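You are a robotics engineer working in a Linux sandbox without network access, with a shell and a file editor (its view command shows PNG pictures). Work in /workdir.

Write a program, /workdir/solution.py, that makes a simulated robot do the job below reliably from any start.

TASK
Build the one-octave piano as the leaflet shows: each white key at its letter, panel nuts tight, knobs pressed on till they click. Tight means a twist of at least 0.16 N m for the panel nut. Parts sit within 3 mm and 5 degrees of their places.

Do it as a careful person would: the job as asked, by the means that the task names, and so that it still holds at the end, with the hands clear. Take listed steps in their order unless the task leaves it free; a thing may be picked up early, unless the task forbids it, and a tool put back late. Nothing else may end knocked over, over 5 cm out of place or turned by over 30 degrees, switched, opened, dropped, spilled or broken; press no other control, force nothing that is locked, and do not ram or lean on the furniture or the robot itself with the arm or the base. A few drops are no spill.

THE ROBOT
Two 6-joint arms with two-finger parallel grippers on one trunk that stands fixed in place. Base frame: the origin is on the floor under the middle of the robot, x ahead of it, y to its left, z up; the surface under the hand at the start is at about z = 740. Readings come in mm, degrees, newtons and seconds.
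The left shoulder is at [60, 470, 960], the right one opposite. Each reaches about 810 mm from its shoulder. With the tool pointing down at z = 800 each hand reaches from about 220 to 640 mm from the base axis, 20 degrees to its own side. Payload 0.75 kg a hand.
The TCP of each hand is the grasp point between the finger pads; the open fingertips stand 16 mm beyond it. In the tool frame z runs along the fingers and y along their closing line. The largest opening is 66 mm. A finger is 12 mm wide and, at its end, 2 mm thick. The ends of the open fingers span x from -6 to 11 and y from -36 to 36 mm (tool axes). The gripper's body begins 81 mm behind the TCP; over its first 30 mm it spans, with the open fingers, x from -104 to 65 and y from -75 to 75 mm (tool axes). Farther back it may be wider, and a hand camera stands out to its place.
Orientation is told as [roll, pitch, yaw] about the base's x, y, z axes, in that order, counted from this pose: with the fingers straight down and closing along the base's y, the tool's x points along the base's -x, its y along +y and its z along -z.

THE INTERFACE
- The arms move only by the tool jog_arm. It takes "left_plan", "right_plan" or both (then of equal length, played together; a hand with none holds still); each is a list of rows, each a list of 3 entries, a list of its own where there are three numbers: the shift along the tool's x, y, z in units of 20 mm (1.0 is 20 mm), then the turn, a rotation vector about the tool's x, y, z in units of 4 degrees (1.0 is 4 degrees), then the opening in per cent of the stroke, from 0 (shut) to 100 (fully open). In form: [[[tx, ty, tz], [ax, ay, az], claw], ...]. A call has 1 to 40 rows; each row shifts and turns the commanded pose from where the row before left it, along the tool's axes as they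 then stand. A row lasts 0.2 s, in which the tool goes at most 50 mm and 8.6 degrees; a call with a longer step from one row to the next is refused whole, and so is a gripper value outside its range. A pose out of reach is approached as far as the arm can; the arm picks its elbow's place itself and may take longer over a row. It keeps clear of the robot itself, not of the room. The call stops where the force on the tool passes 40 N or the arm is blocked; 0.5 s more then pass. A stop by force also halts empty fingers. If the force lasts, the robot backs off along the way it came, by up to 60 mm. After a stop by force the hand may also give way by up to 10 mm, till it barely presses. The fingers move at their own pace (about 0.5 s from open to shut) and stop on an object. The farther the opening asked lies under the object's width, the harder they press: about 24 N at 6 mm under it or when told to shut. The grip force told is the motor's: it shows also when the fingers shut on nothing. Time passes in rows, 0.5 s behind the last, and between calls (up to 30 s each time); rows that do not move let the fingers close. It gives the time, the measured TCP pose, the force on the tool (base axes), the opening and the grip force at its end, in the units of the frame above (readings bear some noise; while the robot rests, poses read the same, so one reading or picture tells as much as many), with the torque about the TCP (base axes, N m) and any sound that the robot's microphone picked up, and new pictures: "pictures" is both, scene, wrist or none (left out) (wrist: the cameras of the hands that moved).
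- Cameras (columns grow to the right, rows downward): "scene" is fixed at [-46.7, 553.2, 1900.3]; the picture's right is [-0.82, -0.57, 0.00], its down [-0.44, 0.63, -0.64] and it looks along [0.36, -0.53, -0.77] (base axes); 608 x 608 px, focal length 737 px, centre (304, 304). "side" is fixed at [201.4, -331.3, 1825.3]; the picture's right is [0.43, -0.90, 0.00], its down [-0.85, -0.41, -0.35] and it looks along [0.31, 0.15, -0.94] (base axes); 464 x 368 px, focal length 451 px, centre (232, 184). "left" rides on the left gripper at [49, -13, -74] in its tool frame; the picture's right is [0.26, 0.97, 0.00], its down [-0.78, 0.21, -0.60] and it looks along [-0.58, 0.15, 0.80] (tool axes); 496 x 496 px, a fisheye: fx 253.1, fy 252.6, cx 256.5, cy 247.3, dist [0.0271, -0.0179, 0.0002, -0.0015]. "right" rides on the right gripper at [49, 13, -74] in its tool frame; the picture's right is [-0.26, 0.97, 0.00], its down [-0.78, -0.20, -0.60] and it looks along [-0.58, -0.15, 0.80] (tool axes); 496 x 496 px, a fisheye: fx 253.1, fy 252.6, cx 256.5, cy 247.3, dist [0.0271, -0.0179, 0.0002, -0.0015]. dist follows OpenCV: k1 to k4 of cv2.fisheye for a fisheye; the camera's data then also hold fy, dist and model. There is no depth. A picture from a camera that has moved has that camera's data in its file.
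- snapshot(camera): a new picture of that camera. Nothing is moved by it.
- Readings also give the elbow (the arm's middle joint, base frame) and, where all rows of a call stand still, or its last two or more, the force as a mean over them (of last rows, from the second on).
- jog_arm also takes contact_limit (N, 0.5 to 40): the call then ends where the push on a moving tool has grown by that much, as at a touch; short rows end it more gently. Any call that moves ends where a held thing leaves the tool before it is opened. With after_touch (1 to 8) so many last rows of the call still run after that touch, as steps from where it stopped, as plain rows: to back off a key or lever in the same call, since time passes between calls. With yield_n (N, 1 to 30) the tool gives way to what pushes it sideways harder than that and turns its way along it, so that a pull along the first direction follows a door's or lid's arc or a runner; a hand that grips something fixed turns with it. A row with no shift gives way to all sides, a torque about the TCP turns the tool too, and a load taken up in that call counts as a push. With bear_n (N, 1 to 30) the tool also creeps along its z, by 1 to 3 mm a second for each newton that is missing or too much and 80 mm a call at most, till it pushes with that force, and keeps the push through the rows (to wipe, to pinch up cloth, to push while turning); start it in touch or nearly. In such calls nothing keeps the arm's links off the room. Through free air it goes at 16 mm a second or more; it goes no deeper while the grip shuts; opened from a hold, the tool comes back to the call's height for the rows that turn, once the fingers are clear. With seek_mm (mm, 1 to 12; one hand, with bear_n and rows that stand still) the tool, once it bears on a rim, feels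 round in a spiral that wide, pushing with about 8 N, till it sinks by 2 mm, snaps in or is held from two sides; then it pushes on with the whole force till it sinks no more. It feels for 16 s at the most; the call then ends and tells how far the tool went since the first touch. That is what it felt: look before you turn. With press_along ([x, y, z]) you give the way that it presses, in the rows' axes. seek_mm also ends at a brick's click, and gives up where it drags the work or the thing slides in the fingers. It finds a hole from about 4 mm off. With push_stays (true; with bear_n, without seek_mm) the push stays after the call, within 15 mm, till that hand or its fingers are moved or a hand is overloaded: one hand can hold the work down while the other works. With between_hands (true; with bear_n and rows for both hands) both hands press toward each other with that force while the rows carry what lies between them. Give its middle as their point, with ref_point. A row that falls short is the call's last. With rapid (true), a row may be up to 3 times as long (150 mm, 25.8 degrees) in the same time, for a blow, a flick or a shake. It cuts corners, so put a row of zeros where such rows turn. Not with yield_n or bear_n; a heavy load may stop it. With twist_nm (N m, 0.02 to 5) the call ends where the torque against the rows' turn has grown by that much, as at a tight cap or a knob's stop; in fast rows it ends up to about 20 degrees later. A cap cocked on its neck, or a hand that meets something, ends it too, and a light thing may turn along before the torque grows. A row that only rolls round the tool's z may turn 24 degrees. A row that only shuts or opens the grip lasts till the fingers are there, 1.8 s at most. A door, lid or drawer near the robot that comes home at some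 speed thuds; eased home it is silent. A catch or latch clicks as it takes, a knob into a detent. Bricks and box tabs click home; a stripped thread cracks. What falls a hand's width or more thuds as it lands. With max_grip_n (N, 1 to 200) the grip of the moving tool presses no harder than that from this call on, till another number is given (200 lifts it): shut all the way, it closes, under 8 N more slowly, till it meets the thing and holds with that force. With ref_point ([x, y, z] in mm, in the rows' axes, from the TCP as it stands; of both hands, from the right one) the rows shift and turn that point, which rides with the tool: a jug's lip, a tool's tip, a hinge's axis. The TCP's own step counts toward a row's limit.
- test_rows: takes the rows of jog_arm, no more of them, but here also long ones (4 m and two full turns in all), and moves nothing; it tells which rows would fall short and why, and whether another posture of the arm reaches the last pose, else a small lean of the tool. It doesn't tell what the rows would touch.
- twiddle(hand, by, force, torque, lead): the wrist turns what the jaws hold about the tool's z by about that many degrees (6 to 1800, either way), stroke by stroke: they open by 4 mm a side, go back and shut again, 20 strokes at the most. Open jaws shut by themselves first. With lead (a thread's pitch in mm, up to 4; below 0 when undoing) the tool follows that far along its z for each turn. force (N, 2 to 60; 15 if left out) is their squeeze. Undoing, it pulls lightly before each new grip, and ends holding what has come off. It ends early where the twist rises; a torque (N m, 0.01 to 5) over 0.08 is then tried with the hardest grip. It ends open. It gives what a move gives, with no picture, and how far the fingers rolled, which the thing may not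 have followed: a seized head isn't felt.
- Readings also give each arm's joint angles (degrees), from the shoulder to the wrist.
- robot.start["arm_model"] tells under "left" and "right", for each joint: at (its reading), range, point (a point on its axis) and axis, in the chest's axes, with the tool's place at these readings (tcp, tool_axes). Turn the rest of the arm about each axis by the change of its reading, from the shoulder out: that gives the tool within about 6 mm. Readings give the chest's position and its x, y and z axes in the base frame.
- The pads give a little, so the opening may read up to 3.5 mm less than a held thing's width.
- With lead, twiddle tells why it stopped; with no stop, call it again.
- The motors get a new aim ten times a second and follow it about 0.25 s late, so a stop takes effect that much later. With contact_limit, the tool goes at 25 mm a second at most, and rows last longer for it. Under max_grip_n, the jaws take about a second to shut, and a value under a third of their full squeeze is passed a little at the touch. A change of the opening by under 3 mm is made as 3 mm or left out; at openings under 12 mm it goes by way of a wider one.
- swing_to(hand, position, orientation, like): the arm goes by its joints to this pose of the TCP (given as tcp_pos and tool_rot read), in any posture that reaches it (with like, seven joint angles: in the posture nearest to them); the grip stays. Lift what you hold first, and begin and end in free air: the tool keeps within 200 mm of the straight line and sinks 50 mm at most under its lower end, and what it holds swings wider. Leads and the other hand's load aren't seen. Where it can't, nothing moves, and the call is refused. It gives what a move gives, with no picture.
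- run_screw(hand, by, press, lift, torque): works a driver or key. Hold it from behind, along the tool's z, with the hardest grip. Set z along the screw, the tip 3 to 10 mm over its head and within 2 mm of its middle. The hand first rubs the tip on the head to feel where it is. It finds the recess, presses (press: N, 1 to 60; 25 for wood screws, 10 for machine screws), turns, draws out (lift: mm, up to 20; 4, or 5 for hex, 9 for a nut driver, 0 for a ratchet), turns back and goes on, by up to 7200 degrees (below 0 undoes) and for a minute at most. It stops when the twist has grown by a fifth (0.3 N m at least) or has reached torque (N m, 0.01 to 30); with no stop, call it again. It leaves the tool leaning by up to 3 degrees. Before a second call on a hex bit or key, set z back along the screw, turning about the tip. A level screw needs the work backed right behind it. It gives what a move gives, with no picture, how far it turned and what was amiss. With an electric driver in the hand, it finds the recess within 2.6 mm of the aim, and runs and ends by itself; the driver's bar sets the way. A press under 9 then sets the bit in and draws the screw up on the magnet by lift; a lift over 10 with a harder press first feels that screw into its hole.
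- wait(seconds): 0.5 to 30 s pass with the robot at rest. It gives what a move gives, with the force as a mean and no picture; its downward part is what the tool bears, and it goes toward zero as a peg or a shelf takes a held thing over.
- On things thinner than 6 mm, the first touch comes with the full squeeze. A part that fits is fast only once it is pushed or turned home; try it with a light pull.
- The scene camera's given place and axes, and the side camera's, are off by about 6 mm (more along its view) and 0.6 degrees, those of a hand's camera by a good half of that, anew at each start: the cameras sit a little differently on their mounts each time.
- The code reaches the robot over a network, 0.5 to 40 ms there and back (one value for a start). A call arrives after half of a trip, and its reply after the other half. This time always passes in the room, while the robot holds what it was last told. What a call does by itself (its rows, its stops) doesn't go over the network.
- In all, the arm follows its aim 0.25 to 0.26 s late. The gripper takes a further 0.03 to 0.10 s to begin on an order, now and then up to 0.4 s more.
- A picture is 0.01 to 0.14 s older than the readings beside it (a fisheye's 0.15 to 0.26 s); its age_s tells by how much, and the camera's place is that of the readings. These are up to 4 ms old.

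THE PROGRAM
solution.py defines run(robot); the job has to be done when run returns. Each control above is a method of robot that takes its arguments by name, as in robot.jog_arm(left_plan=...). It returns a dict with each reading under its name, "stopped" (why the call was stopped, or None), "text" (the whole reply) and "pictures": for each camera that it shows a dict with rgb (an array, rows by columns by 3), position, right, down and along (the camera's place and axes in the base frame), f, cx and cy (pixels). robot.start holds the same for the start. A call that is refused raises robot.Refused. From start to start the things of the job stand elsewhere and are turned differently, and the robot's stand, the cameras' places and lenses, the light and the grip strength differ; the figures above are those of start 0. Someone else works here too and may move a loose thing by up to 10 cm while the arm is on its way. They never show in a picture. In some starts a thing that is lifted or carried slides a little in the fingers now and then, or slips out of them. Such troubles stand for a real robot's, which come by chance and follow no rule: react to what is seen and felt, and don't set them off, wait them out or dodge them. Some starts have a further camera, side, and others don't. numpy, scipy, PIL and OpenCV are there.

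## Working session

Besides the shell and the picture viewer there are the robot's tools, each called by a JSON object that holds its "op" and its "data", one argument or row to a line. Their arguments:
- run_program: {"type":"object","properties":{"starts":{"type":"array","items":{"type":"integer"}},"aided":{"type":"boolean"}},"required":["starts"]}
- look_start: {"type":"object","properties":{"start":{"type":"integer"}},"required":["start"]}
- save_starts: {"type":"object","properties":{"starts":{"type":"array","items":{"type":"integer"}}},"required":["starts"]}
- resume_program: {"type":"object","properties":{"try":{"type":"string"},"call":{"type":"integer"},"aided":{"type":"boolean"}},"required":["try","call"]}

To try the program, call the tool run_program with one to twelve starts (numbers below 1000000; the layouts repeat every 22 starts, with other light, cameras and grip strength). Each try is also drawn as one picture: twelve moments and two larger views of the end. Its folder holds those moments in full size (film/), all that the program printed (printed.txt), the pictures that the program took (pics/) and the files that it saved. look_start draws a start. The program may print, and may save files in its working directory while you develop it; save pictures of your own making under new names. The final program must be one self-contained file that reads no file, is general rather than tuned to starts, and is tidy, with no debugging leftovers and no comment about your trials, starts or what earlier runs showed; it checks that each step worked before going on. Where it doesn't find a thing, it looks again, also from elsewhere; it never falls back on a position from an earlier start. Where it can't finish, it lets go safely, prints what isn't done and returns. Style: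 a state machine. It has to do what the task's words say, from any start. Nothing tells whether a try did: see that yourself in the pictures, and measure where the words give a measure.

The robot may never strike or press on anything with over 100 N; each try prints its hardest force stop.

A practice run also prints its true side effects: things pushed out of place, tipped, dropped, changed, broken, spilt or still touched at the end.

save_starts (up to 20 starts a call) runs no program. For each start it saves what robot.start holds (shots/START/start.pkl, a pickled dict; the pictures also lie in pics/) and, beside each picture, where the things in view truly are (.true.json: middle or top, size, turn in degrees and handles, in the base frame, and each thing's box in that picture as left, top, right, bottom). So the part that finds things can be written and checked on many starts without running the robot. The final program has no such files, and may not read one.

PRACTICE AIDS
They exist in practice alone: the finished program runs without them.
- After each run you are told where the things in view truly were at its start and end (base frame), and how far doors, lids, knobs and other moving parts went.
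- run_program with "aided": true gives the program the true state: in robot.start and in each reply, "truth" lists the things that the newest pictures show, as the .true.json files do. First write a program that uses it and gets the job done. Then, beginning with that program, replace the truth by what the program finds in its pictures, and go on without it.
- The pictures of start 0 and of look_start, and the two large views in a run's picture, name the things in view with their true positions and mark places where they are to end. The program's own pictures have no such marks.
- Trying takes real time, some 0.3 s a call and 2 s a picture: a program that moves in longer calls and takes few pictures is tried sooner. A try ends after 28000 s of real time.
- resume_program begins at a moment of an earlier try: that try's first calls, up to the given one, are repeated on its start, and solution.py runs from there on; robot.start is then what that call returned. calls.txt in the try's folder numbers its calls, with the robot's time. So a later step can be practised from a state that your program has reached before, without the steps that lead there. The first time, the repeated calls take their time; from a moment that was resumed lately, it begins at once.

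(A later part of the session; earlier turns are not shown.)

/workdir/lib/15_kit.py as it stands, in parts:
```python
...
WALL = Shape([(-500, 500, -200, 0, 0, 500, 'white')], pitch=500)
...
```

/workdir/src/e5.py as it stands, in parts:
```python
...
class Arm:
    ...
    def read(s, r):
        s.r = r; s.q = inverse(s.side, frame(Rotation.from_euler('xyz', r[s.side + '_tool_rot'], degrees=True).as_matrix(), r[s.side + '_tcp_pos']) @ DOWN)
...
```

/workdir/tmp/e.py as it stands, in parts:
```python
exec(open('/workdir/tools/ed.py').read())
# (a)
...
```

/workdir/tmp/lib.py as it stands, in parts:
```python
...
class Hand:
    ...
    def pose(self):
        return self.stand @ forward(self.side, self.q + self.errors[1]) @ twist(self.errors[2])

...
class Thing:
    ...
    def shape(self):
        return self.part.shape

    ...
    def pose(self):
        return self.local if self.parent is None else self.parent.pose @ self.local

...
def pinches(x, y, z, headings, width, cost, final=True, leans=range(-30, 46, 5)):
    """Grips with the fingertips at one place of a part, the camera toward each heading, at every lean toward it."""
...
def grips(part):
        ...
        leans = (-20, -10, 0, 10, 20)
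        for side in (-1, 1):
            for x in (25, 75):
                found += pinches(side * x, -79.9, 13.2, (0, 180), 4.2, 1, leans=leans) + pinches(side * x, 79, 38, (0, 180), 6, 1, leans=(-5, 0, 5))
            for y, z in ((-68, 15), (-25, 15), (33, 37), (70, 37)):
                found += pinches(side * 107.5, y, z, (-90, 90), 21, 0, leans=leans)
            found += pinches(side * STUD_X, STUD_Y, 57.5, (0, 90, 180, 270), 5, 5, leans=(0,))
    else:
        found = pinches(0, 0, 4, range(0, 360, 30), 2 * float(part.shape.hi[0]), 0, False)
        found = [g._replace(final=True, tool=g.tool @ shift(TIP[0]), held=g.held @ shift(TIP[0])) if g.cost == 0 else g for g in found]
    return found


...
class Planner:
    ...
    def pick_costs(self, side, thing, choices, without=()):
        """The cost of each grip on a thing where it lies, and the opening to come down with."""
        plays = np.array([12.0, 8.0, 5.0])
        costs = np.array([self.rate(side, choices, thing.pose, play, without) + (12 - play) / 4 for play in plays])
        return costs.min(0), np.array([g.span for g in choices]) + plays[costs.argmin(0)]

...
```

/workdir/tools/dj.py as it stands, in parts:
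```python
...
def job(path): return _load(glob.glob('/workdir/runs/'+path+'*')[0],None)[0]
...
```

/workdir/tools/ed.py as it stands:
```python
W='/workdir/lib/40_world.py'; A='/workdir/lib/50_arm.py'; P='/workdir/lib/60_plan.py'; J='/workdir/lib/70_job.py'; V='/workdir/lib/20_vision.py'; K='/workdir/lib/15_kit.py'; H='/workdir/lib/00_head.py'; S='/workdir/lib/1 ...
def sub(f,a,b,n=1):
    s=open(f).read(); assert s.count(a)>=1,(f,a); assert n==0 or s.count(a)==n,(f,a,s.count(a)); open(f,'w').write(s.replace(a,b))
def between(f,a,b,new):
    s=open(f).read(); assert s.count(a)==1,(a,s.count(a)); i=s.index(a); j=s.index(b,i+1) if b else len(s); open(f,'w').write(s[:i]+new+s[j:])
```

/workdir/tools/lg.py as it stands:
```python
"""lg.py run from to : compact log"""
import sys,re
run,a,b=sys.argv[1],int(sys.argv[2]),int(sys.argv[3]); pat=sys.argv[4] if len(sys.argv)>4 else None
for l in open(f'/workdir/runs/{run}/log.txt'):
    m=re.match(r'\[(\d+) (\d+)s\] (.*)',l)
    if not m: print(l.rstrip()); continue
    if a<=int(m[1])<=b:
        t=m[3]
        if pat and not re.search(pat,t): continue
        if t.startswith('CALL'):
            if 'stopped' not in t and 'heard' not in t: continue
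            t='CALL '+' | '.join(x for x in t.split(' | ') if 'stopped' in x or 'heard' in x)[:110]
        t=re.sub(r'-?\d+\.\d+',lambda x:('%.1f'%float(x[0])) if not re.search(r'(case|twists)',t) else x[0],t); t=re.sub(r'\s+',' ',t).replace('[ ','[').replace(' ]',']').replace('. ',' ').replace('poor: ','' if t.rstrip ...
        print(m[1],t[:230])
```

```bash
cd /workdir; cat tmp/t11.py; cat tools/dj.py; cat tools/build.sh; cat src/drop2.py; cat src/fix1.py; ls runs/040_start30/state
```

```text
exec(open('/workdir/tools/dj.py').read())
def show(j):
    t=j.thing; leg=j.planner.leg(t)
    print(leg and (leg.side,apply(leg.grip.tool,TIP),'tool tilt %.0f'%tilt_of(t.pose@leg.grip.tool@DOWN),'roll %.0f'%math.degrees(math.asin((t.pose@leg.grip.tool)[2,1])),leg.grip.span,leg.opening,None if leg.spot is None else leg.spot[:3,3]), len(j.planner.picks(t)))
    return leg
for s in ('037_start21/state/0063_CHOOSE','037_start28/state/0067_CHOOSE'):
    j=job(s); j.planner.failures=[]; print(s)
    for n in range(4):
        leg=show(j)
        if not leg: break
        j.planner.failures.append(j.thing.pose@leg.grip.tool)
    tug=j.planner.make_room(j.thing); print('tug',tug and (apply(tug.grip.tool,TIP),tug.poses[-1][:2,3],len(tug.poses)))
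    if tug:
        T=tug.poses[:TUG_STEPS][-1]; j.thing.local=T@inv(j.world.case.pose)@j.thing.pose; j.world.case.local=T; j.planner.failures=[]; show(j)
# knob at the wall
j=job('037_start30/state/0930_RECOVER'); j.planner.failures=[]; w=j.world; t=j.thing; w.settle(w.hands['right'],t,on_table(407,-614.5,0)); leg=show(j)
pl=j.planner; hv=pl.hover('right',t.pose@leg.grip.tool,66.); w.hands['right'].q=w.hands['right'].readings_for(pl.viewpoint('right',(407,-570),90,95))
way=pl.way('right',hv,66.); P=[w.hands['right'].pose]
for g in way: P+=line('right',P[-1],g,20)
print([g[:3,3].round() for g in way], spread_out(np.array(P),hand_points(66.))[...,1].min(1).round())
exec(open('/workdir/tools/dl.py').read())
exec(open('/workdir/src/dev.py').read().split('class _Robot')[0])
def job(path): return _load(glob.glob('/workdir/runs/'+path+'*')[0],None)[0]
def lastjob(run): return _load(sorted(glob.glob(f'/workdir/runs/{run}/state/*'),key=os.path.getmtime)[-1],None)[0]
def look(run,name):
    w,hand,data,free,focus=_load(glob.glob(f'/workdir/runs/{run}/look/*{name}*')[0],None); v=View(data); v.free=np.unpackbits(free)[:v.free.size].reshape(v.free.shape); return w,hand,v,focus
#!/bin/bash
# build.sh [STOP expr] [resume state file]
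cd /workdir
{ cat lib/*.py; cat src/dev.py; echo "STOP = lambda job: ${1:-False}"; echo "RESUME = '${2:+/workdir/$2}'"; [ -n "$3" ] && cat $3; } > solution.py
python -c "import ast;ast.parse(open('solution.py').read())"
_travel0 = Job.travel
def PREPARE(job):
    global _rng, _plan
    _rng = r = np.random.default_rng(int(abs(job.arms['left'].aim[0, 3]) * 1000) + 1)
    _plan = {WHITES[r.integers(8)], BLACKS[r.integers(5)], NUTS[r.integers(2)], KNOBS[r.integers(3)]}
    if r.random() < 0.25: _plan.add(BOARD)
    if r.random() < 0.25: _plan.add(PANEL)
    if RESUME: _plan = set()
    _say('PLAN', [p.name for p in _plan])
def _travel(job, goal, picture=False):
    thing, arm, r = job.held, job.arm, _rng
    if thing and thing.part in _plan and not thing.tumbled and (job.state is State.FIT or r.random() < 0.5):
        part = thing.part; _plan.remove(part); way = (goal - arm.pose)[:3, 3] * (1, 1, 0); d = min(r.uniform(0, 140), norm(way))
        for tries in range(40):
            angle = r.choice((-1, 1)) * r.uniform(10, 50) * (0.3 if part in (BOARD, PANEL) else 1); S = shift(*(d * way / norm(way))); h = r.uniform(30, 50) + tries
            T = S @ raised(arm.pose, h) @ turn(1, angle) if part.shape.round else S @ raised(thing.pose, h) @ turn(1, angle) @ inv(thing.local)
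            X = spread_out(T[None], np.vstack([hand_points(66.0), apply(thing.local, skin(part.shape))]))
            if np.isfinite(job.planner.strain(arm.side, T[None]))[0] and job.planner.clearance(X, [thing])[0] > 8 and X[..., 2].min() > TABLE_Z + 20: break
            d *= 0.97
        else:
            T = raised(arm.pose, 50); angle = 0
        _travel0(job, T)
        _say('DROP', part.name, arm.side, 'angle %.0f' % angle, thing.pose[:3, 3])
        arm.set_opening(66.0); arm.set_opening(0)
        raise Trouble('practice drop')
    return _travel0(job, goal, picture)
Job.travel = _travel
def PREPARE(job):
    job.planner.failures = []
0922_RECOVER.pkl
0924_TRACK.pkl
0932_CHOOSE.pkl
0932_CLEAR.pkl
0933_CHOOSE.pkl
0933_CLEAR.pkl
0936_CHOOSE.pkl
0936_CLEAR.pkl
0937_CHOOSE.pkl
0937_CLEAR.pkl
0937_FINISH.pkl
```

```bash
cd /workdir; cat lib/40_world.py
```

```text
# ---------------------------------------------------------------- what is where

JOINT_DOUBT = np.array([0.6, 0.7, 0.7, 2.8, 2.8, 3.5])
STAND_DOUBT = np.array([4.5, 4.5, 3.0, 0.35, 0.35, 0.0])
POSTURE_DOUBT = np.array([0.7, 0.7, 0.9, 0.22, 0.22, 0.12])
READING_DOUBT = np.array([0.15, 0.15, 0.12, 0.05, 0.05, 0.05])
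GRIPPED, SLIDING = np.array([0.8, 0.15, 0.7, 0.35, 1.0, 0.3]), np.array([2.5, 0.25, 2.5, 0.5, 5.0, 0.4])
LEVEL = np.diag([1, 1, 0, 0, 0, 1])


class Hand:
    """The true pose of a tool: the readings with steady errors of stand and joints, and a rest that changes with posture."""

    def __init__(self, side, slot, q):
        self.side, self.slot, self.q = side, slice(slot, slot + 18), q
        self.errors, self.mount, self.parent, self.anchored = np.zeros((3, 6)), None, None, False
        self.shoulder = shift(*SHOULDER[side])

    @property
    def stand(self):
        return self.shoulder @ twist(self.errors[0]) @ inv(self.shoulder)

    @property
    def pose(self):
        return self.stand @ forward(self.side, self.q + self.errors[1]) @ twist(self.errors[2])

    @property
    def camera(self):
        return self.pose @ self.mount

    def readings_for(self, T):
        return inverse(self.side, inv(self.stand) @ T @ inv(twist(self.errors[2]))) - self.errors[1]

    def freedom(self):
        return np.hstack([adjoint(inv(self.pose) @ self.shoulder), jacobian(self.side, self.q + self.errors[1]), np.eye(6)])

    def correct(self, change):
        self.errors = self.errors + change.reshape(3, 6)


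class Thing:
    """A piece of the kit, with its pose on the table, in a hand or in the case."""

    def __init__(self, part, slot):
        self.part, self.slot = part, slice(slot, slot + 6)
        self.parent, self.local, self.found, self.tumbled = None, None, False, False
        self.agreement, self.edges, self.misses = 0.0, 0.0, 0
        self.letters, self.nearest = np.zeros(len(WHITES)), np.inf

    @property
    def shape(self):
        return self.part.shape

    @property
    def pose(self):
        return self.local if self.parent is None else self.parent.pose @ self.local

    @property
    def level(self):
        """A frame in the thing's middle that has the axes of the base."""
        return frame(self.pose[:3, :3].T, self.shape.middle)

    @property
    def least_edges(self):
        return 6 if self.shape.round else 100 if self.part is CASE else 0.3 * self.shape.radius

    @property
    def recognised(self):
        return self.part.kind != 'white' or (self.nearest < 200 and WHITES[self.letters.argmax()] is self.part)

    def freedom(self):
        return np.eye(6)

    def correct(self, change):
        if self.local is not None:
            self.local = self.local @ twist(change)


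class World:
    """One Kalman filter over the errors of both arms and the poses of all things."""

    def __init__(self, joints):
        self.hands = {side: Hand(side, 18 * i, q) for i, (side, q) in enumerate(joints.items())}
        self.things = [Thing(part, 36 + 6 * i) for i, part in enumerate([CASE, *LEAFLET])]
        self.case = self.things[0]
        self.nodes = [*self.hands.values(), *self.things]
        self.P = np.diag(np.r_[np.tile(np.r_[STAND_DOUBT, JOINT_DOUBT, POSTURE_DOUBT], 2), np.zeros(6 * len(self.things))] ** 2)
        self.fixtures, self.front, self.case_at_first = {}, 0.0, None

    def thing(self, part):
        return next(t for t in self.things if t.part is part)

    def loose(self):
        return [t for t in self.things[1:] if t.found and t.parent is None]

    def family(self, thing):
        """A thing and all that sits in it."""
        return [t for t in self.things if thing in (t, t.parent)]

    def rides(self, thing):
        """True if a fallen thing lies on the case."""
        middle = apply(inv(self.case.pose) @ thing.pose, thing.shape.middle)
        return thing.tumbled and thing.found and (np.abs(middle) < CASE.shape.hi)[:2].all()

    def shape_of(self, thing):
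        return assembled(tuple(t.part for t in self.family(thing)[1:])) if thing is self.case else thing.shape

    def obstacles(self, without=()):
        """Shapes and poses of all that a hand must not touch."""
        things = [t for t in self.things if t.found and t not in without]
        pins = [(PIN_ROWS if any(t.tumbled for t in things) else PINS, self.case.pose)] if self.case in things else []
        return [(t.shape, t.pose) for t in things] + pins + [f for f in self.fixtures.items() if f[0] not in without]

    def note_fixtures(self):
        """Where the parts first lay tells where the table reaches and where battens and leaflet stand."""
        panel, case = self.thing(PANEL), self.case.pose
        if not self.front:
            self.case_at_first = case
            self.fixtures[LEAFLET_STAND] = on_table(case[0, 3] + CASE.shape.hi[1] + 35, case[1, 3], 0)
            self.front = min(apply(t.pose, t.shape.edges[:, :3])[:, 0].min() for t in self.things if t.found) + 5
        if panel.found and BATTENS not in self.fixtures:
            self.fixtures[BATTENS] = panel.pose

    def may_lie(self, shape, pose):
        """False for what is seen off the table's front, or on the leaflet behind the case."""
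        x, y = (pose - (self.case_at_first if self.front else self.case.pose))[:2, 3]
        return apply(pose, shape.edges[:, :3])[:, 0].min() > self.front - 45 and (x < 100 or abs(y) > 170)

    # ---- the filter

    def sway(self, node):
        """How the state's errors move a hand or thing, as a twist of the base frame."""
        S = np.zeros((6, len(self.P)))
        while node is not None:
            S[:, node.slot] = adjoint(node.pose) @ node.freedom()
            node = node.parent
        return S

    def relative(self, thing, other_sway):
        return adjoint(inv(thing.pose)) @ (self.sway(thing) - other_sway)

    def correct(self, change):
        for node in self.nodes:
            node.correct(change[node.slot])

    def save(self):
        return self.P.copy(), [dict(vars(node)) for node in self.nodes]

    def restore(self, saved):
        self.P = saved[0].copy()
        for node, fields in zip(self.nodes, saved[1]):
            vars(node).update(fields)

    def gain(self, H, information):
        return self.P @ H.T @ np.linalg.inv(np.eye(len(H)) + information @ H @ self.P @ H.T)

    def shrink(self, H, information):
        self.P = self.P - self.gain(H, information) @ information @ H @ self.P
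        self.P = (self.P + self.P.T) / 2

    def loosen(self, thing, sigma, about=np.eye(4)):
        """A thing may have moved by sigma, in the axes of a frame that is given in its own."""
        A = adjoint(about) * sigma
        self.P[thing.slot, thing.slot] += A @ A.T

    def put(self, thing, pose, sigma, parent=None):
        """Forget what was known of a thing's pose and begin anew."""
        self.P[thing.slot, :] = self.P[:, thing.slot] = 0
        thing.parent, thing.local = parent, pose if parent is None else inv(parent.pose) @ pose
        for t in self.family(thing):
            t.found, t.misses = True, 0
        self.loosen(thing, sigma)

    def sight(self, hand, thing, pose, sigma):
        """A thing is seen lying at this pose; its place on the table shares the errors of the hand that sees it."""
        self.put(thing, pose, np.zeros(6))
        here, A = shift(*pose[:3, 3]), np.eye(len(self.P))
        A[thing.slot] = adjoint(inv(pose) @ here) @ LEVEL @ adjoint(inv(here)) @ self.sway(hand)
        self.P = A @ self.P @ A.T
        thing.letters, thing.nearest = np.zeros(len(WHITES)), np.inf
        self.loosen(thing, sigma)

    def lose(self, thing):
        """A thing is no longer where it was; its pose stays as the place to begin the search."""
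        thing.parent, thing.local = None, thing.pose
        for t in self.family(thing):
            t.found = False

    def attach(self, thing, parent):
        """From now on the thing moves with this hand or thing, or lies still."""
        A = np.eye(len(self.P))
        A[thing.slot] = self.relative(thing, self.sway(parent))
        self.P = A @ self.P @ A.T
        thing.parent, thing.local = parent, thing.pose if parent is None else inv(parent.pose) @ thing.pose

    def moved(self, hand, q):
        step = untwist(inv(forward(hand.side, hand.q)) @ forward(hand.side, q))
        keep, rest = math.exp(-norm(step[:3]) / 120 - norm(step[3:]) / 30), slice(hand.slot.stop - 6, hand.slot.stop)
        hand.q, hand.errors = q, hand.errors * [[1], [1], [keep]]
        self.P[rest, :] *= keep
        self.P[:, rest] *= keep
        self.P[rest, rest] += np.diag((1 - keep ** 2) * POSTURE_DOUBT ** 2 + READING_DOUBT ** 2)

    # ---- pictures

    def others(self, thing=None):
        without = self.family(thing) if thing else []
        return [(t.shape, t.pose) for t in self.things if t.found and t not in without]

    def look(self, hand, view, focus=None):
        """Take in a picture, catch up with what has slid, drop what has gone and seek what is missing."""
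        if not hand.anchored:
            if not self.anchor(hand, view):
                return
        elif self.case.found or not self.find_case(hand, view):
            self.observe(hand, view)
        changed = False
        for thing in self.things:
            if thing.parent is self.case and (thing is not focus or self.case.agreement < 0.4):
                continue
            if thing.found and thing.edges > thing.least_edges and thing.agreement < (0.5 if thing in (focus, self.case) else 0.3):
                changed |= self.catch_up(hand, view, thing, thing is focus)
            elif thing.edges > thing.least_edges:
                thing.misses = 0
        for thing in self.things:
            if thing.found and thing.parent is None and not thing.tumbled and (thing.agreement > 0.3 or thing is focus):
                changed |= self.read_letter(hand, view, thing, thing is focus and not thing.recognised)
        if self.search(hand, view) or changed:
            self.observe(hand, view)

    def anchor(self, hand, view):
        """Learn how a hand truly stands from a first clear sight of the case; True if that worked."""
        before = self.save()
        if self.case.found:
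            good = self.observe(hand, view, 40) and self.case.agreement > 0.5 and self.case.edges > 120
        else:
            good = self.find_case(hand, view)
        if not good:
            self.restore(before)
        hand.anchored = good
        return good

    def catch_up(self, hand, view, thing, urgent):
        """Seek a thing that the picture does not bear out, close to where it was; True if its state changed."""
        sigma, about = (5, 7, 0.3, 0.1, 0.1, 5) if thing.parent is None else (2, 2, 4, 5, 3, 2), np.eye(4)
        if thing.parent is hand:
            sigma, about = SLIDING, inv(thing.local) @ shift(*TIP)
        elif thing.tumbled:
            sigma, about = (4, 4, 0.7, 1.5, 1.5, 4), thing.level
        T, agreement, edges = fit([Shot(view, hand.camera)], self.shape_of(thing), thing.pose, sigma, self.others(thing), about)
        if agreement > max(0.5, thing.agreement + 0.15) and edges > thing.least_edges:
            self.put(thing, T, np.zeros(6), thing.parent)
            self.loosen(thing, np.multiply(sigma, 0.5), about)
            return True
        thing.misses += (thing.agreement < 0.3) * (2 if urgent else 1)
        if thing.misses >= 2 and thing.parent is None:
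            self.lose(thing)
        return not thing.found

    def find_wall(self, views):
        """The dark joint between table and wall, from pictures with their cameras' poses."""
        x, y = np.arange(330, 750, 5.0), np.arange(-800, -540, 2.0)
        valleys = []
        for view, camera in views:
            uv = view.project(apply(inv(camera), np.stack(np.broadcast_arrays(x[:, None], y, TABLE_Z), -1)))
            level = np.ma.array(np.log(view.colours(uv, 0.6).mean(2).clip(0) + 5), mask=~view.sees(uv))
            valleys.append(2 * level[:, 8:-8] - level[:, 16:] - level[:, :-16])
        depth = np.ma.median(np.ma.vstack(valleys), 0).filled(0)
        if depth.min() < -0.2:
            self.fixtures[WALL] = on_table(500, y[8 + depth.argmin()], 0)

    def observe(self, hand, view, guesses=14):
        """Take in a picture, from other guesses too if the camera's place is doubtful; True if the picture fits."""
        before, best, rng = self.save(), (-1.0, None), np.random.default_rng(0)
        guess, (variance, axes) = np.zeros(len(self.P)), np.linalg.eigh(self.P)
        for _ in range(guesses):
            quality, doubtful = self.refine(hand, view, guess)
            if not doubtful or quality > 0.62:
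                return quality > 0.4
            best = max(best, (quality, self.save()), key=first)
            self.restore(before)
            guess = axes @ (np.sqrt(np.abs(variance)) * rng.normal(size=len(guess)))
        if best[0] > 0.5:
            self.restore(best[1])
        return best[0] > 0.5

    def refine(self, hand, view, guess):
        """Fit all found things to a picture.  Give the share of edges that agree, and whether most began far off."""
        things, total, doubtful = [t for t in self.things if t.found], guess.copy(), None
        self.correct(guess)
        for t in self.things:
            t.agreement = t.edges = 0.0
        for (scale, reach), finer in zip((*STAGES, (1, 2.5)), (10, 4, 0, 0)):
            scene, sway, last = seen_from(hand.camera, [(t.shape, t.pose) for t in things]), self.sway(hand), reach < 3
            H = np.array([self.relative(t, sway) for t in things])
            distance = np.array([max(norm(apply(T, shape.middle)), 80) for shape, T in scene])
            variance = np.einsum('tij,tij->ti', H @ self.P, H) * [[1] * 3 + [math.radians(t.shape.radius) ** 2] * 3 for t in things]
            doubt = 2 * np.sqrt(np.abs(variance.sum(1))) * view.focal[0] / distance
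            which = [i for i, t in enumerate(things) if doubt[i] >= finer and distance[i] < 520 and not (last and t.agreement < 0.3)]
            doubtful = doubt[distance < 520].min(initial=np.inf) > 10 if doubtful is None else doubtful
            if not which:
                self.correct(-total * last)
                continue
            sure = [i for i, t in enumerate(things) if last or (t.parent is hand and scale <= 2)]
            probes = Probes(view, scene, which, scale, reach, sure)
            stack, change = H[which].reshape(-1, len(self.P)), np.zeros(len(self.P))
            for spread in spreads(scale, reach):
                found, w = probes.nearest((probes.slope * (H @ change)[probes.thing]).sum(1), spread)
                blocks = [self.evidence(probes, i, found, w / scale ** 2, distance[i]) for i in which]
                information = block_diag(*[b[:, :6] for b in blocks])
                pull = np.concatenate([b[:, 6] for b in blocks])
                change = self.gain(stack, information) @ (pull + information @ stack @ total) - total
            if last:
                self.shrink(stack, information)
            elif scale == 1:
                at = (probes.slope * (H @ change)[probes.thing]).sum(1)
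                for i in which:
                    things[i].agreement, things[i].edges = probes.agreement(at, i)
            self.correct(change)
            total += change
        quality = self.pooled(things)[0]
        self.case.agreement, self.case.edges = self.pooled(self.family(self.case))
        return quality, doubtful

    @staticmethod
    def pooled(things):
        edges = sum(t.edges for t in things)
        return sum(t.agreement * t.edges for t in things) / (edges + 10), edges

    @staticmethod
    def evidence(probes, i, found, w, distance):
        """Information matrix and pull of one thing's edges, held to what the shape's own errors allow."""
        mine = probes.thing == i
        J = probes.slope[mine]
        block = (J.T * w[mine]) @ np.c_[J, found[mine]] * 5 / (1 + probes.strength[mine].sum() / 30)
        floor = np.array([0.05 + 0.0015 * distance] * 3 + [0.08] * 3) ** 2
        return np.linalg.solve(np.eye(6) + block[:, :6] * floor, block)

    def find_case(self, hand, view):
        """Find the case in a picture whose camera is known only roughly; True if that worked."""
        before, top = self.save(), TopView(view, hand.camera, self.others(), 20 + len(self.family(self.case)) / 2)
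        for (x, y, yaw), half in itertools.product(top.candidates(self.shape_of(self.case), 2, 0.3), (0, 180)):
            self.sight(hand, self.case, on_table(x, y, yaw + half), (12, 12, 0.05, 0.02, 0.02, 4))
            if self.observe(hand, view) and self.case.agreement > 0.58 and self.case.edges > 150:
                return True
            self.restore(before)
        return False

    def search(self, hand, view):
        """Look through a picture for the things that are missing; True if any turned up."""
        news, tops, lost = False, {}, [t for t in self.things[1:] if not (t.found or t.tumbled) and t.parent is None]
        for kind in dict.fromkeys(t.part.kind for t in lost):
            missing = [t for t in lost if t.part.kind == kind]
            z, height = (BATTEN_HEIGHT, 22) if kind == 'panel' else (0, 10)
            if height not in tops:
                tops[height] = TopView(view, hand.camera, self.others(), height)
            for x, y, yaw in tops[height].candidates(missing[0].shape, len(missing) + 2):
                best = self.examine(Shot(view, hand.camera), missing[0].part, on_table(x, y, yaw, z)) if missing else None
                if best and best[0].kind == kind:
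                    part, pose = best
                    thing = next((t for t in missing if t.part is part), missing[0])
                    missing.remove(thing)
                    self.sight(hand, thing, pose @ shift((tail_x(part) - tail_x(thing.part)) / 2), (3, 3, 0.05, 0.02, 0.02, 2))
                    self.read_letter(hand, view, thing, True)
                    news, tops = True, {}
        return news

    def examine(self, shot, part, guess):
        """The part and pose that a place in the picture shows, or None."""
        others, best = self.others(), (0.0, None, None)
        variants = [WHITES[i] for i in (0, 1, 2, 7)] if part.kind == 'white' else [NUTS[0], *KNOBS] if part.shape.round else [part]
        for variant, half in itertools.product(variants, (0,) if part.shape.round else (0, 180)):
            shape, start = variant.shape, guess @ turn(2, half) @ shift(-0.7 * tail_x(variant))
            T, agreement, edges = fit([shot], shape, start, (5, 7, 0.5, 0.2, 0.2, 5), others)
            box = np.c_[shape.lo - 4, shape.hi + 4][:2].ravel()
            score = agreement + likeness(shot, [(shape, T), *others], T @ shift(z=min(shape.hi[2], 12)), box)
            if edges > 0.5 * shape.radius * 200 / norm((T - shot.camera)[:3, 3]) and score > best[0]:
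                best = score, variant, T
        if best[0] < 1.2 or not self.may_lie(best[1].shape, best[2]):
            return None
        return best[1], on_table(*best[2][:2, 3], yaw_of(best[2]), guess[2, 3] - TABLE_Z)

    def locate(self, shots, thing):
        """How much better some pictures are explained with a fallen part at its best pose, however it lies; and that pose."""
        shape, others, obstacles, rng = thing.shape, self.others(thing), self.obstacles([thing]), np.random.default_rng(0)
        half, (core, _, attitudes, sigma) = (shape.hi - shape.lo) / 2, ways_to_lie(shape)
        box = np.outer((math.hypot(half[0], half[2]) + 5, half[1] + 10), (-1, 1)).ravel()

        def tried(place, bare, start, sigma):
            T, agreement, _ = fit(shots, shape, start, sigma, others, core)
            X, solids = apply(T, shape.edges[:, :3]), [(shape, T), *others]
            afloat = abs(min(clearance(X[None], obstacles, 20.0)[0], X[:, 2].min() - TABLE_Z))
            alike = np.clip([likeness(shot, solids, place, box) for shot in shots], bare, 1)
            alike = np.mean(np.sort(np.sqrt((alike ** 2 - bare ** 2) / (1 - bare ** 2)))[1:])
            hollow = max(likeness(shot, solids, T, (-5, 5, -5, 5)) for shot in shots) if thing.part in KNOBS else 0
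            return agreement + alike + 0.4 * hollow - afloat / 20 - 0.15 * abs(math.sin(math.radians(2 * tilt_of(T)))), T, place, bare

        places = [(merit - norm((place - thing.pose)[:2, 3]) / 300, place) for merit, place in stray_places(shots, others, shape, 6)
                  if merit > (0.3 if thing.part in (BOARD, PANEL) else 0.6) and self.may_lie(NUTS[0].shape, place)]
        places = [(place, np.clip([likeness(shot, others, place, box) for shot in shots], 0, 0.95)) for _, place in sorted(places, key=first)[-2:]]
        found = [tried(place, bare, place @ A @ inv(core), sigma) for place, bare in places for A in attitudes]
        for kept in (12, 8, 5, 3):
            found = sorted(found, key=first)[-kept:]
            for i in list(range(len(found))) * (24 // kept):
                _, T, *place = found[i]
                found[i] = max(found[i], tried(*place, T @ core @ twist(rng.normal(0, sigma)) @ inv(core), 0.6 * sigma), key=first)
        return max(found, key=first, default=(0, None))[:2]

    def settle(self, hand, thing, pose):
        """A fallen part is seen at this pose.  It counts as tumbled unless it stands on the table as it should."""
        low, middle = apply(pose, thing.shape.edges[:, :3])[:, 2].min() - TABLE_Z, apply(pose, thing.shape.middle)
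        thing.tumbled = tilt_of(pose) > (14 if thing.shape.round else 2.5) or low > 2.5
        if thing.shape.round:
            pose = pose @ turn(2, math.degrees(math.atan2(pose[2, 1], pose[2, 0])))
        self.sight(hand, thing, raised(pose, -low * (low < 2.5)) if thing.tumbled else on_table(*middle[:2], yaw_of(pose)), np.zeros(6))
        self.loosen(thing, np.array([1.5, 1.5, 0.7, 1.5, 1.5, 2]) * [1, 1, *[1 if thing.tumbled else 0.02] * 3, 1], thing.level)

    def read_letter(self, hand, view, thing, urgent):
        """Weigh the letters that a loose white key may bear, and share them out anew; True if one was read."""
        T, shot = thing.pose, Shot(view, hand.camera)
        letter = apply(inv(shot.camera) @ T, [(x, y, KEY_HEIGHT) for x in (-6, 6) for y in (-57, -45)])
        distance = norm(letter.mean(0))
        if thing.part.kind != 'white' or (distance > 0.85 * thing.nearest and not urgent) or not view.sees(view.project(letter)).all():
            return False
        others, scores, poses = self.others(thing), [], {}
        for part in WHITES:
            start = T @ shift((tail_x(thing.part) - tail_x(part)) / 2)
            poses[part], agreement, _ = fit([shot], part.shape, start, (3, 1.5, 0.3, 0.1, 0.1, 2), others)
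            scores.append(agreement + likeness(shot, [(part.shape, poses[part]), *others], poses[part] @ shift(z=KEY_HEIGHT), (-9, 9, -60, -42)))
        thing.letters = thing.letters + (np.array(scores) - max(scores)) * (200 / distance) ** 2
        thing.nearest = min(thing.nearest, distance)
        loose = [t for t in self.things if t.part.kind == 'white' and t.parent is None]
        parts = [t.part for t in loose]
        votes = [[t.letters[WHITE_NAMES.index(p.name)] * (t.found or t.tumbled) for p in parts] for t in loose]
        for t, k in zip(loose, linear_sum_assignment(votes, maximize=True)[1]):
            if t is thing or (t.found and parts[k] is not t.part):
                t.local = t.local @ (inv(T) @ poses[parts[k]] if t is thing else shift((tail_x(t.part) - tail_x(parts[k])) / 2))
                self.loosen(t, (2, 0.5, 0, 0, 0, 1.5))
            t.part = parts[k]
        return True
```

```bash
cd /workdir; cat > tmp/t12.py <<'E'
exec(open('/workdir/tools/dj.py').read())
j=job('040_start30/state/0932_CHOOSE'); t=j.thing; pl=j.planner
print(t.pose[:3,3], j.world.fixtures[WALL][:3,3], WALL.boxes, t.shape.hi, pl.sway)
for leans in (range(-30,46,5), range(-55,61,5)):
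    ch=pinches(0,0,4,range(0,360,30),2*float(t.shape.hi[0]),0,False,leans)
    c,o=pl.pick_costs('right',t,ch)
    L=list(itertools.product(range(0,360,30),leans))
    print([(L[k],round(c[k],1),o[k]) for k in np.argsort(c)[:10] if np.isfinite(c[k])])
E
python tmp/t12.py; sed -n 1,200p lib/15_kit.py
```

```text
[ 407.76 -615.75  740.  ] [ 500. -624.  740.] [[[-500.  500.]
  [-200.    0.]
  [   0.  500.]]] [ 9.35  9.35 16.6 ] 0.08
[]
[((0, -40), np.float64(0.3), np.float64(30.700000762939453)), ((0, -35), np.float64(0.4), np.float64(30.700000762939453)), ((180, 50), np.float64(0.5), np.float64(30.700000762939453))]
# ---------------------------------------------------------------- the kit
# Every part has its origin in the middle of its underside, x toward the high notes and y toward the rear.

def arc(x, y, a, b, start, stop, n):
    return [(x + a * math.cos(t), y + b * math.sin(t)) for t in np.radians(np.linspace(start, stop, n + 1))]


def segments(paths, x=0.0, y=0.0, scale=1.0):
    return [(x + scale * a[0], y + scale * a[1], x + scale * b[0], y + scale * b[1])
            for path in paths for a, b in zip(path, path[1:])]


GLYPHS = dict(C=[arc(0.2, 0, 5.1, 5.7, 35, 325, 10)],
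              D=[[(-4.6, 5.7), (-4.6, -5.7), *arc(-0.5, 0, 5.6, 5.7, -90, 90, 6), (-4.6, 5.7)]],
              E=[[(5.2, 5.7), (-4.4, 5.7), (-4.4, -5.7), (5.2, -5.7)], [(-4.4, 0), (3.9, 0)]],
              F=[[(5, 5.7), (-3.4, 5.7), (-3.4, -5.7)], [(-3.4, -0.7), (4.8, -0.7)]],
              G=[[*arc(0.1, 0, 5.3, 5.7, 38, 315, 10), (5, -3.6), (5, -0.6), (0.8, -0.6)]],
              A=[[(-5.1, -5.8), (-0.7, 5.7), (0.7, 5.7), (5.1, -5.8)], [(-3.5, -2.3), (3.5, -2.3)]],
              B=[[(-4.7, 5.7), (-4.7, -5.7), *arc(1.7, -2.7, 3.3, 3, -90, 90, 4), (-4.7, 0.3)],
                 [*arc(1.4, 3, 3, 2.7, -90, 90, 4), (-4.7, 5.7)]])
LETTERS = 'CDEFGABC'
LETTER_X = 23.6 * (np.arange(8) - 3.5)
PIN_X = np.r_[-94.4 + 14.16 * (np.arange(5) + 0.5), -23.6 + 94.4 / 7 * (np.arange(7) + 0.5), 77.88]
WHITE_PINS, BLACK_PINS = (0, 2, 4, 5, 7, 9, 11, 12), (1, 3, 6, 8, 10)
SHAFT_X = dict(red=-50.1, yellow=0.0, green=50.1)
FLOOR_Z, RAIL_Z, DECK_Z, POST_Z = 12.0, 21.5, 47.0, 66.0
KEY_HEIGHT, PANEL_HEIGHT = 12.5, 8.0
SHAFT_Y, STUD_X, STUD_Y, KEY_Z = 68.0, 107.0, 52.0, 20.35
KEY_PINS = ((45.3, 34.0), (-5.7, 28.5))


def case_shape():
    boxes = [(-118, 118, -82, 82, 3, FLOOR_Z, 'navy'), (-97, 97, -82, -77.8, FLOOR_Z, 18.1, 'navy'),
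             (-97, 97, 76, 82, FLOOR_Z, DECK_Z, 'navy'), (-97, 97, 37.8, 52.9, FLOOR_Z, RAIL_Z, 'felt')]
    posts = []
    for side, x in ((-1, (-118, -97)), (1, (97, 118))):
        boxes += [(*x, -82, 21.8, FLOOR_Z, 27.9, 'wood'), (*x, 21.8, 82, FLOOR_Z, DECK_Z, 'wood')]
        posts += [(side * STUD_X, STUD_Y, 2.5, DECK_Z, POST_Z, 'steel'), (side * 70, -44.3, 2.4, FLOOR_Z, 18.2, 'white')]
    for x in SHAFT_X.values():
        boxes.append((x - 6.4, x + 6.4, SHAFT_Y - 6.4, SHAFT_Y + 6.4, FLOOR_Z, 41, 'pot'))
        posts.append((x, SHAFT_Y, 2.95, 41, POST_Z, 'shaft'))
    letters = [(segments(GLYPHS[c], x, -62.2, 0.975), 2.8, FLOOR_Z, 'white') for c, x in zip(LETTERS, LETTER_X)]
    return Shape(boxes, posts, letters)


def white_shape(i):
    x, h = PIN_X[WHITE_PINS[i]] - LETTER_X[i], KEY_HEIGHT
    half = 6.5 if i < 3 else 6.3
    body = [(-11.3, 11.3, -64, -24.9, 0, h, 'ivory'), (x - half, x + half, -24.9, 64.4, 0, h, 'ivory')]
    if i == 7:
        body = [(-11.3, 11.3, -64, 64.4, 0, h, 'ivory')]
    sockets = [(x - 2.5, x + 2.5, y - 2.5, y + 2.5, z, z + 0.02, 'socket') for y, z in ((56.8, h), (56.8, -0.02), (5.8, -0.02))]
    return Shape([*body, *sockets, (x - 5.3, x + 5.3, 38.2, 51.2, h, 25.3, 'lead')], [], [(segments(GLYPHS[LETTERS[i]], 0, -51, 0.93), 1.7, h, 'ink')])


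def black_shape():
    return Shape([(-5.85, 5.85, -44, 44, 0, KEY_HEIGHT, 'black'), (-5.35, 5.35, -43, 5.7, KEY_HEIGHT, 22.2, 'black'),
                  (-5.3, 5.3, 18.2, 31.2, KEY_HEIGHT, 25.3, 'lead')])


def board_shape():
    return Shape([(-94, 94, -19.5, 19.5, 0, 1.5, 'pcb'), (-92.5, 92.5, 2.7, 15.1, 1.5, 9.5, 'rubber')],
                 [(x, -11.4, 2.85, 1.5, 1.52, 'table') for x in (-70, 70)])


def panel_shape():
    h = PANEL_HEIGHT
    holes = [(x, -1, 3.5, h, h + 0.02, 'hole') for x in (-STUD_X, STUD_X)]
    holes += [(x, 15, 3.75, h, h + 0.02, 'hole') for x in SHAFT_X.values()]
    rings = [(segments([arc(x, 15, 11.25, 11.25, 0, 360, 20)]), 2.5, h, paint) for paint, x in SHAFT_X.items()]
    return Shape([(-118, 118, -29, 29, 0, h, 'navy')], holes, rings)


def nut_shape():
    holes = [(0, 0, 3.3, z, z + 0.02, 'socket') for z in (-0.02, 13.35)]
    return Shape([], [(0, 0, 11.4, 2.9, 13.35, 'brass'), (0, 0, 6, 0, 2.9, 'brass'), *holes], pitch=2)


def knob_shape(paint):
    return Shape([], [(0, 0, 9.35, 0, 14.6, paint), (0, 0, 8.1, 14.6, 16.6, paint), (0, 0, 2.7, -0.02, 0, 'dark ' + paint)], pitch=2, shade=[0.85] * 3)


class Part:
    """A piece of the kit, its seat in the case, and its sockets: each with how high above the seat it meets its pin."""

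    def __init__(self, name, kind, shape, seat=None, sockets=()):
        self.name, self.kind, self.shape, self.seat = name, kind, shape, seat
        self.sockets, self.meets = np.reshape(sockets, (-1, 3)) * (1, 1, 0), np.reshape(sockets, (-1, 3))[:, 2]


def key(name, kind, shape, x, y, pin_x):
    return Part(name, kind, shape, shift(x, y, KEY_Z), [(pin_x - x, pin_y - y, top - KEY_Z) for pin_y, top in KEY_PINS])


def cap(name, kind, shape, x, y):
    return Part(name, kind, shape, shift(x, y, DECK_Z + PANEL_HEIGHT), [(0, 0, POST_Z - DECK_Z - PANEL_HEIGHT)])


WHITE_NAMES = ('key C', 'key D', 'key E', 'key F', 'key G', 'key A', 'key B', 'wide key C')
CASE = Part('case', 'case', case_shape())
BOARD = Part('contact board', 'board', board_shape(), shift(0, -32.9, 10.8), [(x, -11.4, 7.4) for x in (-70, 70)])
WHITES = [key(name, 'white', white_shape(i), LETTER_X[i], -11.5, PIN_X[WHITE_PINS[i]]) for i, name in enumerate(WHITE_NAMES)]
BLACKS = [key(f'black key {n}', 'black', black_shape(), PIN_X[i], 8.5, PIN_X[i]) for n, i in enumerate(BLACK_PINS, 1)]
PANEL = Part('top panel', 'panel', panel_shape(), shift(0, 53, DECK_Z), [(x, -1, POST_Z - DECK_Z) for x in (-STUD_X, STUD_X)])
NUTS = [cap(f'{name} nut', 'nut', nut_shape(), x, STUD_Y) for name, x in (('left', -STUD_X), ('right', STUD_X))]
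KNOBS = [cap(f'{paint} knob', paint, knob_shape(paint), x, SHAFT_Y + 0.2) for paint, x in SHAFT_X.items()]
LEAFLET = [BOARD, *WHITES, *BLACKS, PANEL, *NUTS, *KNOBS]
BATTEN_HEIGHT = 14.0
BATTENS = Shape([(x - 6, x + 6, -25, 25, -BATTEN_HEIGHT, 0, 'wood') for x in (-75, 75)] + [(-69, 69, -8, 8, -BATTEN_HEIGHT, -9, 'wood')])
PINS = Shape([], [(x, y, 1.7, FLOOR_Z, top, 'steel') for x in PIN_X for y, top in KEY_PINS])
PIN_ROWS = Shape([(PIN_X[0] - 1.7, PIN_X[-1] + 1.7, y - 1.7, y + 1.7, FLOOR_Z, top, 'steel') for y, top in KEY_PINS])
WALL = Shape([(-500, 500, -200, 0, 0, 500, 'white')], pitch=500)
LEAFLET_STAND = Shape([(0.45 * z, 250, -270, 270, z, z + 40, 'white') for z in range(40, 280, 40)], pitch=500)


@functools.cache
def assembled(parts):
    """The case with these parts in their seats, as one shape."""
    boxes, posts, strokes = (list(solids) for solids in CASE.shape.recipe)
    for part in parts:
        x, y, z = part.seat[:3, 3]
        boxes += [(*np.add(b[:6], (x, x, y, y, z, z)), b[6]) for b in part.shape.recipe[0]]
        posts += [(*np.add(p[:5], (x, y, 0, z, z)), p[5]) for p in part.shape.recipe[1]]
        strokes += [(np.add(s[0], (x, y, x, y)), s[1], s[2] + z, s[3]) for s in part.shape.recipe[2]]
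    return Shape(boxes, posts, strokes)


def tail_x(part):
    """How far the tail of a white key lies beside its middle."""
    return part.shape.boxes[-1, 0].mean() if part.kind == 'white' else 0.0
```

```bash
cd /workdir; python - <<'E'
exec(open('/workdir/tools/ed.py').read())
sub(P,"found = pinches(0, 0, 4, range(0, 360, 30), 2 * float(part.shape.hi[0]), 0, False)","found = pinches(0, 0, 4, range(0, 360, 30), 2 * float(part.shape.hi[0]), 0, False, range(-45, 56, 5))")
E
tools/build.sh "_R.clock>4500" runs/037_start30/state/0922_RECOVER.pkl src/fix1.py; echo ok
```

```text
ok
```

{"op": "resume_program", "data": {
  "try": "037_start30",
  "call": 922
}}

```text
start 30: the program ran to its end; ended at 2335 s after 152 calls; force stops 0; side effects: none; picture: runs/041_start30/film.png
truly, at the start (base frame, mm): piano case middle [539.0, -140.0, 773.0], turned -90.0 degrees; contact board middle [399.0, -130.0, 745.0], turned -84.0 degrees; white piano key middle [525.0, -360.0, 752.0], turned -106.0 degrees; white piano key middle [394.0, 38.0, 752.0], turned -81.0 degrees; white piano key middle [519.0, 173.0, 752.0], turned -106.0 degrees; white piano key middle [571.0, -301.0, 752.0], turned 86.0 degrees; white piano key middle [334.0, -373.0, 752.0], turned -88.0 degrees; white piano key middle [609.0, 279.0, 752.0], turned -39.0 degrees; white piano key middle [375.0, -320.0, 752.0], turned -84.0 degrees; wide piano key middle [554.0, 33.0, 752.0], turned -88.0 degrees; black piano key middle [593.0, 98.0, 752.0], turned -111.0 degrees; black piano key middle [359.0, 103.0, 752.0], turned -89.0 degrees; black piano key middle [616.0, -456.0, 752.0], turned -101.0 degrees; black piano key middle [387.0, 159.0, 752.0], turned -82.0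 degrees; black piano key middle [551.0, -519.0, 752.0], turned -51.0 degrees; top panel middle [315.0, -158.0, 758.0], turned -94.0 degrees
truly, at the end (base frame, mm): piano case middle [440.0, -216.0, 773.0], turned -91.0 degrees; white piano key middle [430.0, -133.0, 772.0], turned -92.0 degrees; white piano key middle [430.0, -156.0, 772.0], turned -91.0 degrees; white piano key middle [430.0, -180.0, 772.0], turned -91.0 degrees; white piano key middle [429.0, -203.0, 772.0], turned -91.0 degrees; white piano key middle [429.0, -227.0, 772.0], turned -92.0 degrees; white piano key middle [429.0, -251.0, 772.0], turned -91.0 degrees; white piano key middle [428.0, -274.0, 772.0], turned -92.0 degrees; wide piano key middle [427.0, -298.0, 772.0], turned -91.0 degrees; black piano key middle [449.0, -266.0, 772.0], turned -91.0 degrees; black piano key middle [449.0, -212.0, 772.0], turned -91.0 degrees; black piano key middle [449.0, -171.0, 772.0], turned -91.0 degrees; black piano key middle [449.0, -239.0, 772.0], turned -91.0 degrees; black piano key middle [450.0, -142.0, 772.0], turned -91.0 degrees; top panel middle [492.0, -217.0, 790.0], turned -91.0 degrees; panel nut middle [493.0, -110.0, 801.0], turned 44.0 degrees
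The piano is built.
```

```bash
cd /workdir; python tools/lg.py 041_start30 922 1080 '^[0-9]+ [A-Z]|TROUBLE|seated|located' | head -60; cat tools/p1.py | head -30; (timeout 560 python tools/p1.py 0 1 2 3 4 5 6 7 8 9 10 > tmp/p1a.txt 2>&1 &  timeout 560 python tools/p1.py 11 12 13 14 15 16 17 18 19 20 21 > tmp/p1b.txt 2>&1; wait); cut -c1-220 tmp/p1a.txt tmp/p1b.txt
```

```text
929  located 1.5 (array([407.2, -615.0, 742.5]), 1.5, 157.6)
932  located 1.4 (array([408.1, -615.0, 742.3]), 2.2, -177.8)
1000  seated [0.0 0.0 1.0 -0 0.0 -0.] 0.7/35
1025  seated [0.0 0.0 0.7 0.0 0.0 -0.] 0.7/33
1071  seated [0.0 0.0 0.9 -0.0 0.0 -0.] 0.6/30
exec(open('/workdir/tools/lay.py').read().split("if __name__")[0])
WALLS={1:-686,2:-642,4:-644,7:-696,12:-634,17:-642}
def make(s,rng):
    w=World({sd:inverse(sd,shift(300,SHOULDER[sd][1]*.9,1000)@DOWN) for sd in SHOULDER})
    for part,T in tworld(s): w.put(w.thing(part),T,[.1]*6)
    ymin=min(t.pose[1,3] for t in w.things if t.found)
    w.fixtures[WALL]=on_table(500,WALLS.get(s,min(-620,ymin-65)),0); w.note_fixtures()
    P=Planner(w)
    for p in LEAFLET:
        while not w.thing(p).found:
            x,y=rng.uniform(350,570),(rng.uniform(-540,-340) if p.kind!='green' else rng.uniform(150,280))
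            T=on_table(x,y,-90)
            if P.clearance(apply(T,skin(p.shape))[None],(),40.)[0]>28: w.put(w.thing(p),T,[.1]*6)
    return w
def lean(g): return round(math.degrees(math.asin(np.clip(g.held[2,0],-1,1))))*-1
def sim(s):
    rng=np.random.default_rng(s); w=make(s,rng); j=Job.__new__(Job); j.world=w; P=j.planner=Planner(w); j.todo=list(LEAFLET); j.count=Counter(); j.look_at=lambda *a:None
    out=[]; t0=time.process_time(); st=State.CHOOSE
    while j.todo:
        if st in (State.CHOOSE,State.CLEAR):
            if st is State.CLEAR: out.append('CLEAR')
            st=getattr(j,st.name.lower())()
        elif st is State.PULL:
            n=min(len(j.tug.poses),TUG_STEPS); T=j.tug.poses[n-1]; w.case.local=T@twist(np.r_[rng.normal(size=2)*3,0,0,0,rng.normal()*2]); out.append('pull%d'%(6*n)); st=State.CHOOSE
        elif st is State.PICK:
            t,leg=j.thing,j.leg; name=t.part.name.replace('black key ','b').replace('wide key C','W').replace('key ','').replace('contact ','').replace('top ','').replace(' knob','').replace(' nut','N')
            if leg.spot is None:
                out.append('%s%s(%.0f)'%(name,':%d'%lean(leg.grip) if lean(leg.grip) else '',P.stretch(w.case.pose[None],[t.part])[0])); t.parent,t.local=w.case,t.part.seat; j.todo.pop(0); j.count.clear()
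            else: out.append(name+'>'+leg.side[0]+'s'*(leg.grip.span!=leg.grip.width)); t.local=leg.spot
            st=State.CHOOSE
0 22s board:-15(605) pull72 pull36 C:10(582) D:15(565) E>l E:-5(549) F>r F:-5(533) G:-5(518) A>l A:-10(504) B:-10(490) W>l W:-5(477) pull72 b1:25(547) b2>l b2:-10(527) b3>l b3:-10(499) b4>r b4(483) b5>l b5:-5(467) pull54
1 17s board(522) pull72 C(520) D:5(506) E>l E:-5(493) F>r F:-5(480) G:-5(469) A>l A:-5(458) B:-5(448) W>r W:-10(440) b1(530) b2(515) b3:-10(493) b4:20(481) b5>ls b5:-5(470) pull36 panel(509) leftN(568) rightN(466) red(54
2 18s board(570) pull72 C:5(578) D:10(563) E>l E(548) F:-5(534) G:-5(520) A>ls A(507) B:-5(495) W>l W:-5(484) pull72 b1(547) b2:20(527) b3>l b3:5(499) b4>r b4(482) b5>ls b5:-5(466) pull36 panel(499) leftN(570) rightN(442
3 28s pull42 board:-10(589) pull72 pull36 C:5(569) D:15(555) E>l E:-5(541) F:-10(528) G:-5(516) A>l A:10(504) B:-5(493) W>ls W:-5(484) b1>r b1:5(579) b2>l b2:5(563) b3>l b3:5(541) b4>r b4(527) b5>l b5:10(515) pull72 pull
4 25s board:-10(577) pull72 pull66 C(542) D:10(523) E>l E:-5(506) F:5(488) G:-5(472) A>l A:-5(455) B:-5(440) W>ls W:-15(425) b1(547) b2:15(526) b3>l b3(496) b4>l b4(478) b5>l b5(461) pull54 panel(501) leftN(572) rightN(4
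5 35s pull54 board:-5(578) pull60 C:15(601) D:15(585) E>l E(569) F:-15(554) G(540) A>l A:-5(526) B:-5(513) W>l W:5(500) pull72 b1:25(563) b2>l b2:5(543) b3>l b3:5(514) b4>r b4(496) b5>l b5:-10(479) pull18 CLEAR leftN>r p
6 27s pull42 board:-15(607) pull72 pull48 C:5(554) D:20(541) E>l E:-10(530) F>r F:-5(519) G(509) A>l A:-10(500) B(492) W>l W:15(485) b1:-5(566) b2>l b2:10(552) b3>l b3:10(534) b4>l b4:10(523) b5>r b5(514) pull72 pull48 p
7 18s board(566) pull72 C:5(573) D:5(562) E>l E:5(551) F:-15(540) G:-5(531) A>l A(522) B:-5(515) W>r W:-5(508) pull72 b1(527) b2:10(520) b3:-10(511) b4>l b4(507) b5>l b5:-5(505) CLEAR panel(554) leftN(579) rightN(548) re
8 17s board(555) pull72 C:5(560) D:15(544) E>l E:-5(528) F:-5(513) G:-5(499) A>l A:-5(485) B:-5(472) W>l W:-5(460) b1(568) b2:15(550) b3>l b3:5(524) b4>l b4:5(508) b5>l b5:5(493) pull54 panel:5(505) leftN(567) rightN(458
9 19s board(540) pull72 C:5(549) D:5(539) E>l E(530) F:20(521) G:-5(514) A>l A:-5(508) B:-5(503) W>ls W:-5(499) b1:25(563) b2:5(552) b3>l b3:5(538) b4>r b4(530) b5>ls b5(524) pull72 pull18 panel(520) leftN(573) rightN(48
10 36s pull42 board:-10(590) pull72 pull30 C:10(586) D:20(569) E>l E:-5(553) F>r F:-5(538) G(524) A>l A:-10(510) B:-5(496) W>l W:-10(484) pull72 b1:5(556) b2>l b2:10(537) b3>l b3:10(510) b4>r b4(494) b5>l b5:-10(479) pul
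11 26s pull30 board:-15(596) pull72 pull36 C:5(553) D:10(544) E>l E:10(536) F>r F:-5(529) G(523) A>l A:-5(519) B(515) W>l W:10(512) b1:5(568) b2:10(558) b3>l b3:5(546) b4>l b4(540) b5>l b5:5(536) pull72 pull42 panel(520)
12 33s pull30 board>r pull36 board:-15(624) C:-5(579) pull72 D:-20(540) E>l E:5(544) F:-10(550) G:-10(556) A>l A:-10(563) B(571) W>l W:-5(581) b1>l b1:5(518) b2>l b2(523) b3>r b3(532) b4>r b4(541) b5>ls b5:5(550) panel(4
13 18s board(561) pull72 C:-15(561) D:5(551) E>l E(542) F:-5(534) G:-5(526) A>l A:-5(519) B:-5(514) W>l W:10(509) b1>r b1:5(575) b2:10(564) b3>l b3(550) b4>l b4(542) b5>l b5(535) pull72 pull30 panel(521) leftN(571) right
14 22s board:5(575) pull72 pull72 C(538) D:10(524) E>l E:-5(511) F:-5(499) G:-5(488) A>l A:-5(478) B:5(469) W>l W:-5(460) b1:-10(549) b2:-5(533) b3>l b3:5(513) b4>l b4(501) b5>l b5:5(490) pull72 panel(526) leftN(578) rig
15 23s board:-15(613) pull72 pull60 C:15(567) D>l D(552) E>l E:-5(538) F>r F:-5(525) G:-5(513) A>l A:-5(501) B:-5(490) W>ls W:-15(480) b1:5(577) b2:-10(560) b3>l b3:5(537) b4>l b4:5(524) b5>l b5:-10(512) pull72 pull60 pa
16 15s board(548) pull72 C:10(553) D(537) E>l E:-5(521) F:-5(506) G:-5(492) A>l A(478) B:-5(465) W>r W:-5(453) b1:5(561) b2:10(543) b3:20(517) b4:-20(501) b5>l b5:-5(487) pull72 panel(496) leftN(566) rightN(440) red(539)
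17 36s pull72 CLEAR B>r CLEAR F>r pull54 board:10(606) C:-5(562) D:-25(568) E>l E:-10(574) F:-5(582) pull60 G:5(536) A>l A:-5(548) B:-5(560) W>ls W:-5(574) b1:-10(482) b2:-5(493) b3>l b3:-10(511) b4>l b4:-10(524) b5>l b5
18 27s pull24 board:-15(636) C:5(572) pull72 D>l D:-10(508) E>l E:-5(522) F>r F:-5(536) G:-5(551) A>l A:-5(566) B(582) pull36 W>l W:-5(573) b1(464) b2>l b2:-10(479) b3>l b3:5(503) b4>l b4:5(519) b5>r b5(537) panel(470) l
19 22s board:-15(610) pull72 pull54 C:5(570) D:5(554) E>l E:5(539) F:-15(525) G:-5(511) A>l A:-5(498) B:-5(486) W>l W:-15(474) b1:5(578) b2:25(560) b3>l b3:5(536) b4>r b4(521) b5>l b5:-10(507) pull72 pull36 panel(501) le
20 24s board:-10(580) pull72 pull66 C:10(541) D:5(521) E>l E:-5(503) F:-5(484) G:-5(466) A>l A:-5(449) B(432) W>l W:10(416) b1(545) b2>l b2:-5(522) b3>l b3:-5(491) b4>l b4:-5(471) b5>r b5(452) pull48 panel(498) leftN(570
21 15s board:-10(575) pull72 C:5(575) D:10(562) E>l E(550) F:-10(539) G(528) A>ls A:-5(519) B:-5(510) W>l W:-10(503) pull72 b1(523) b2:10(509) b3:-5(492) b4>l b4(482) b5>l b5(474) panel(532) leftN(578) rightN(503) red(56
```

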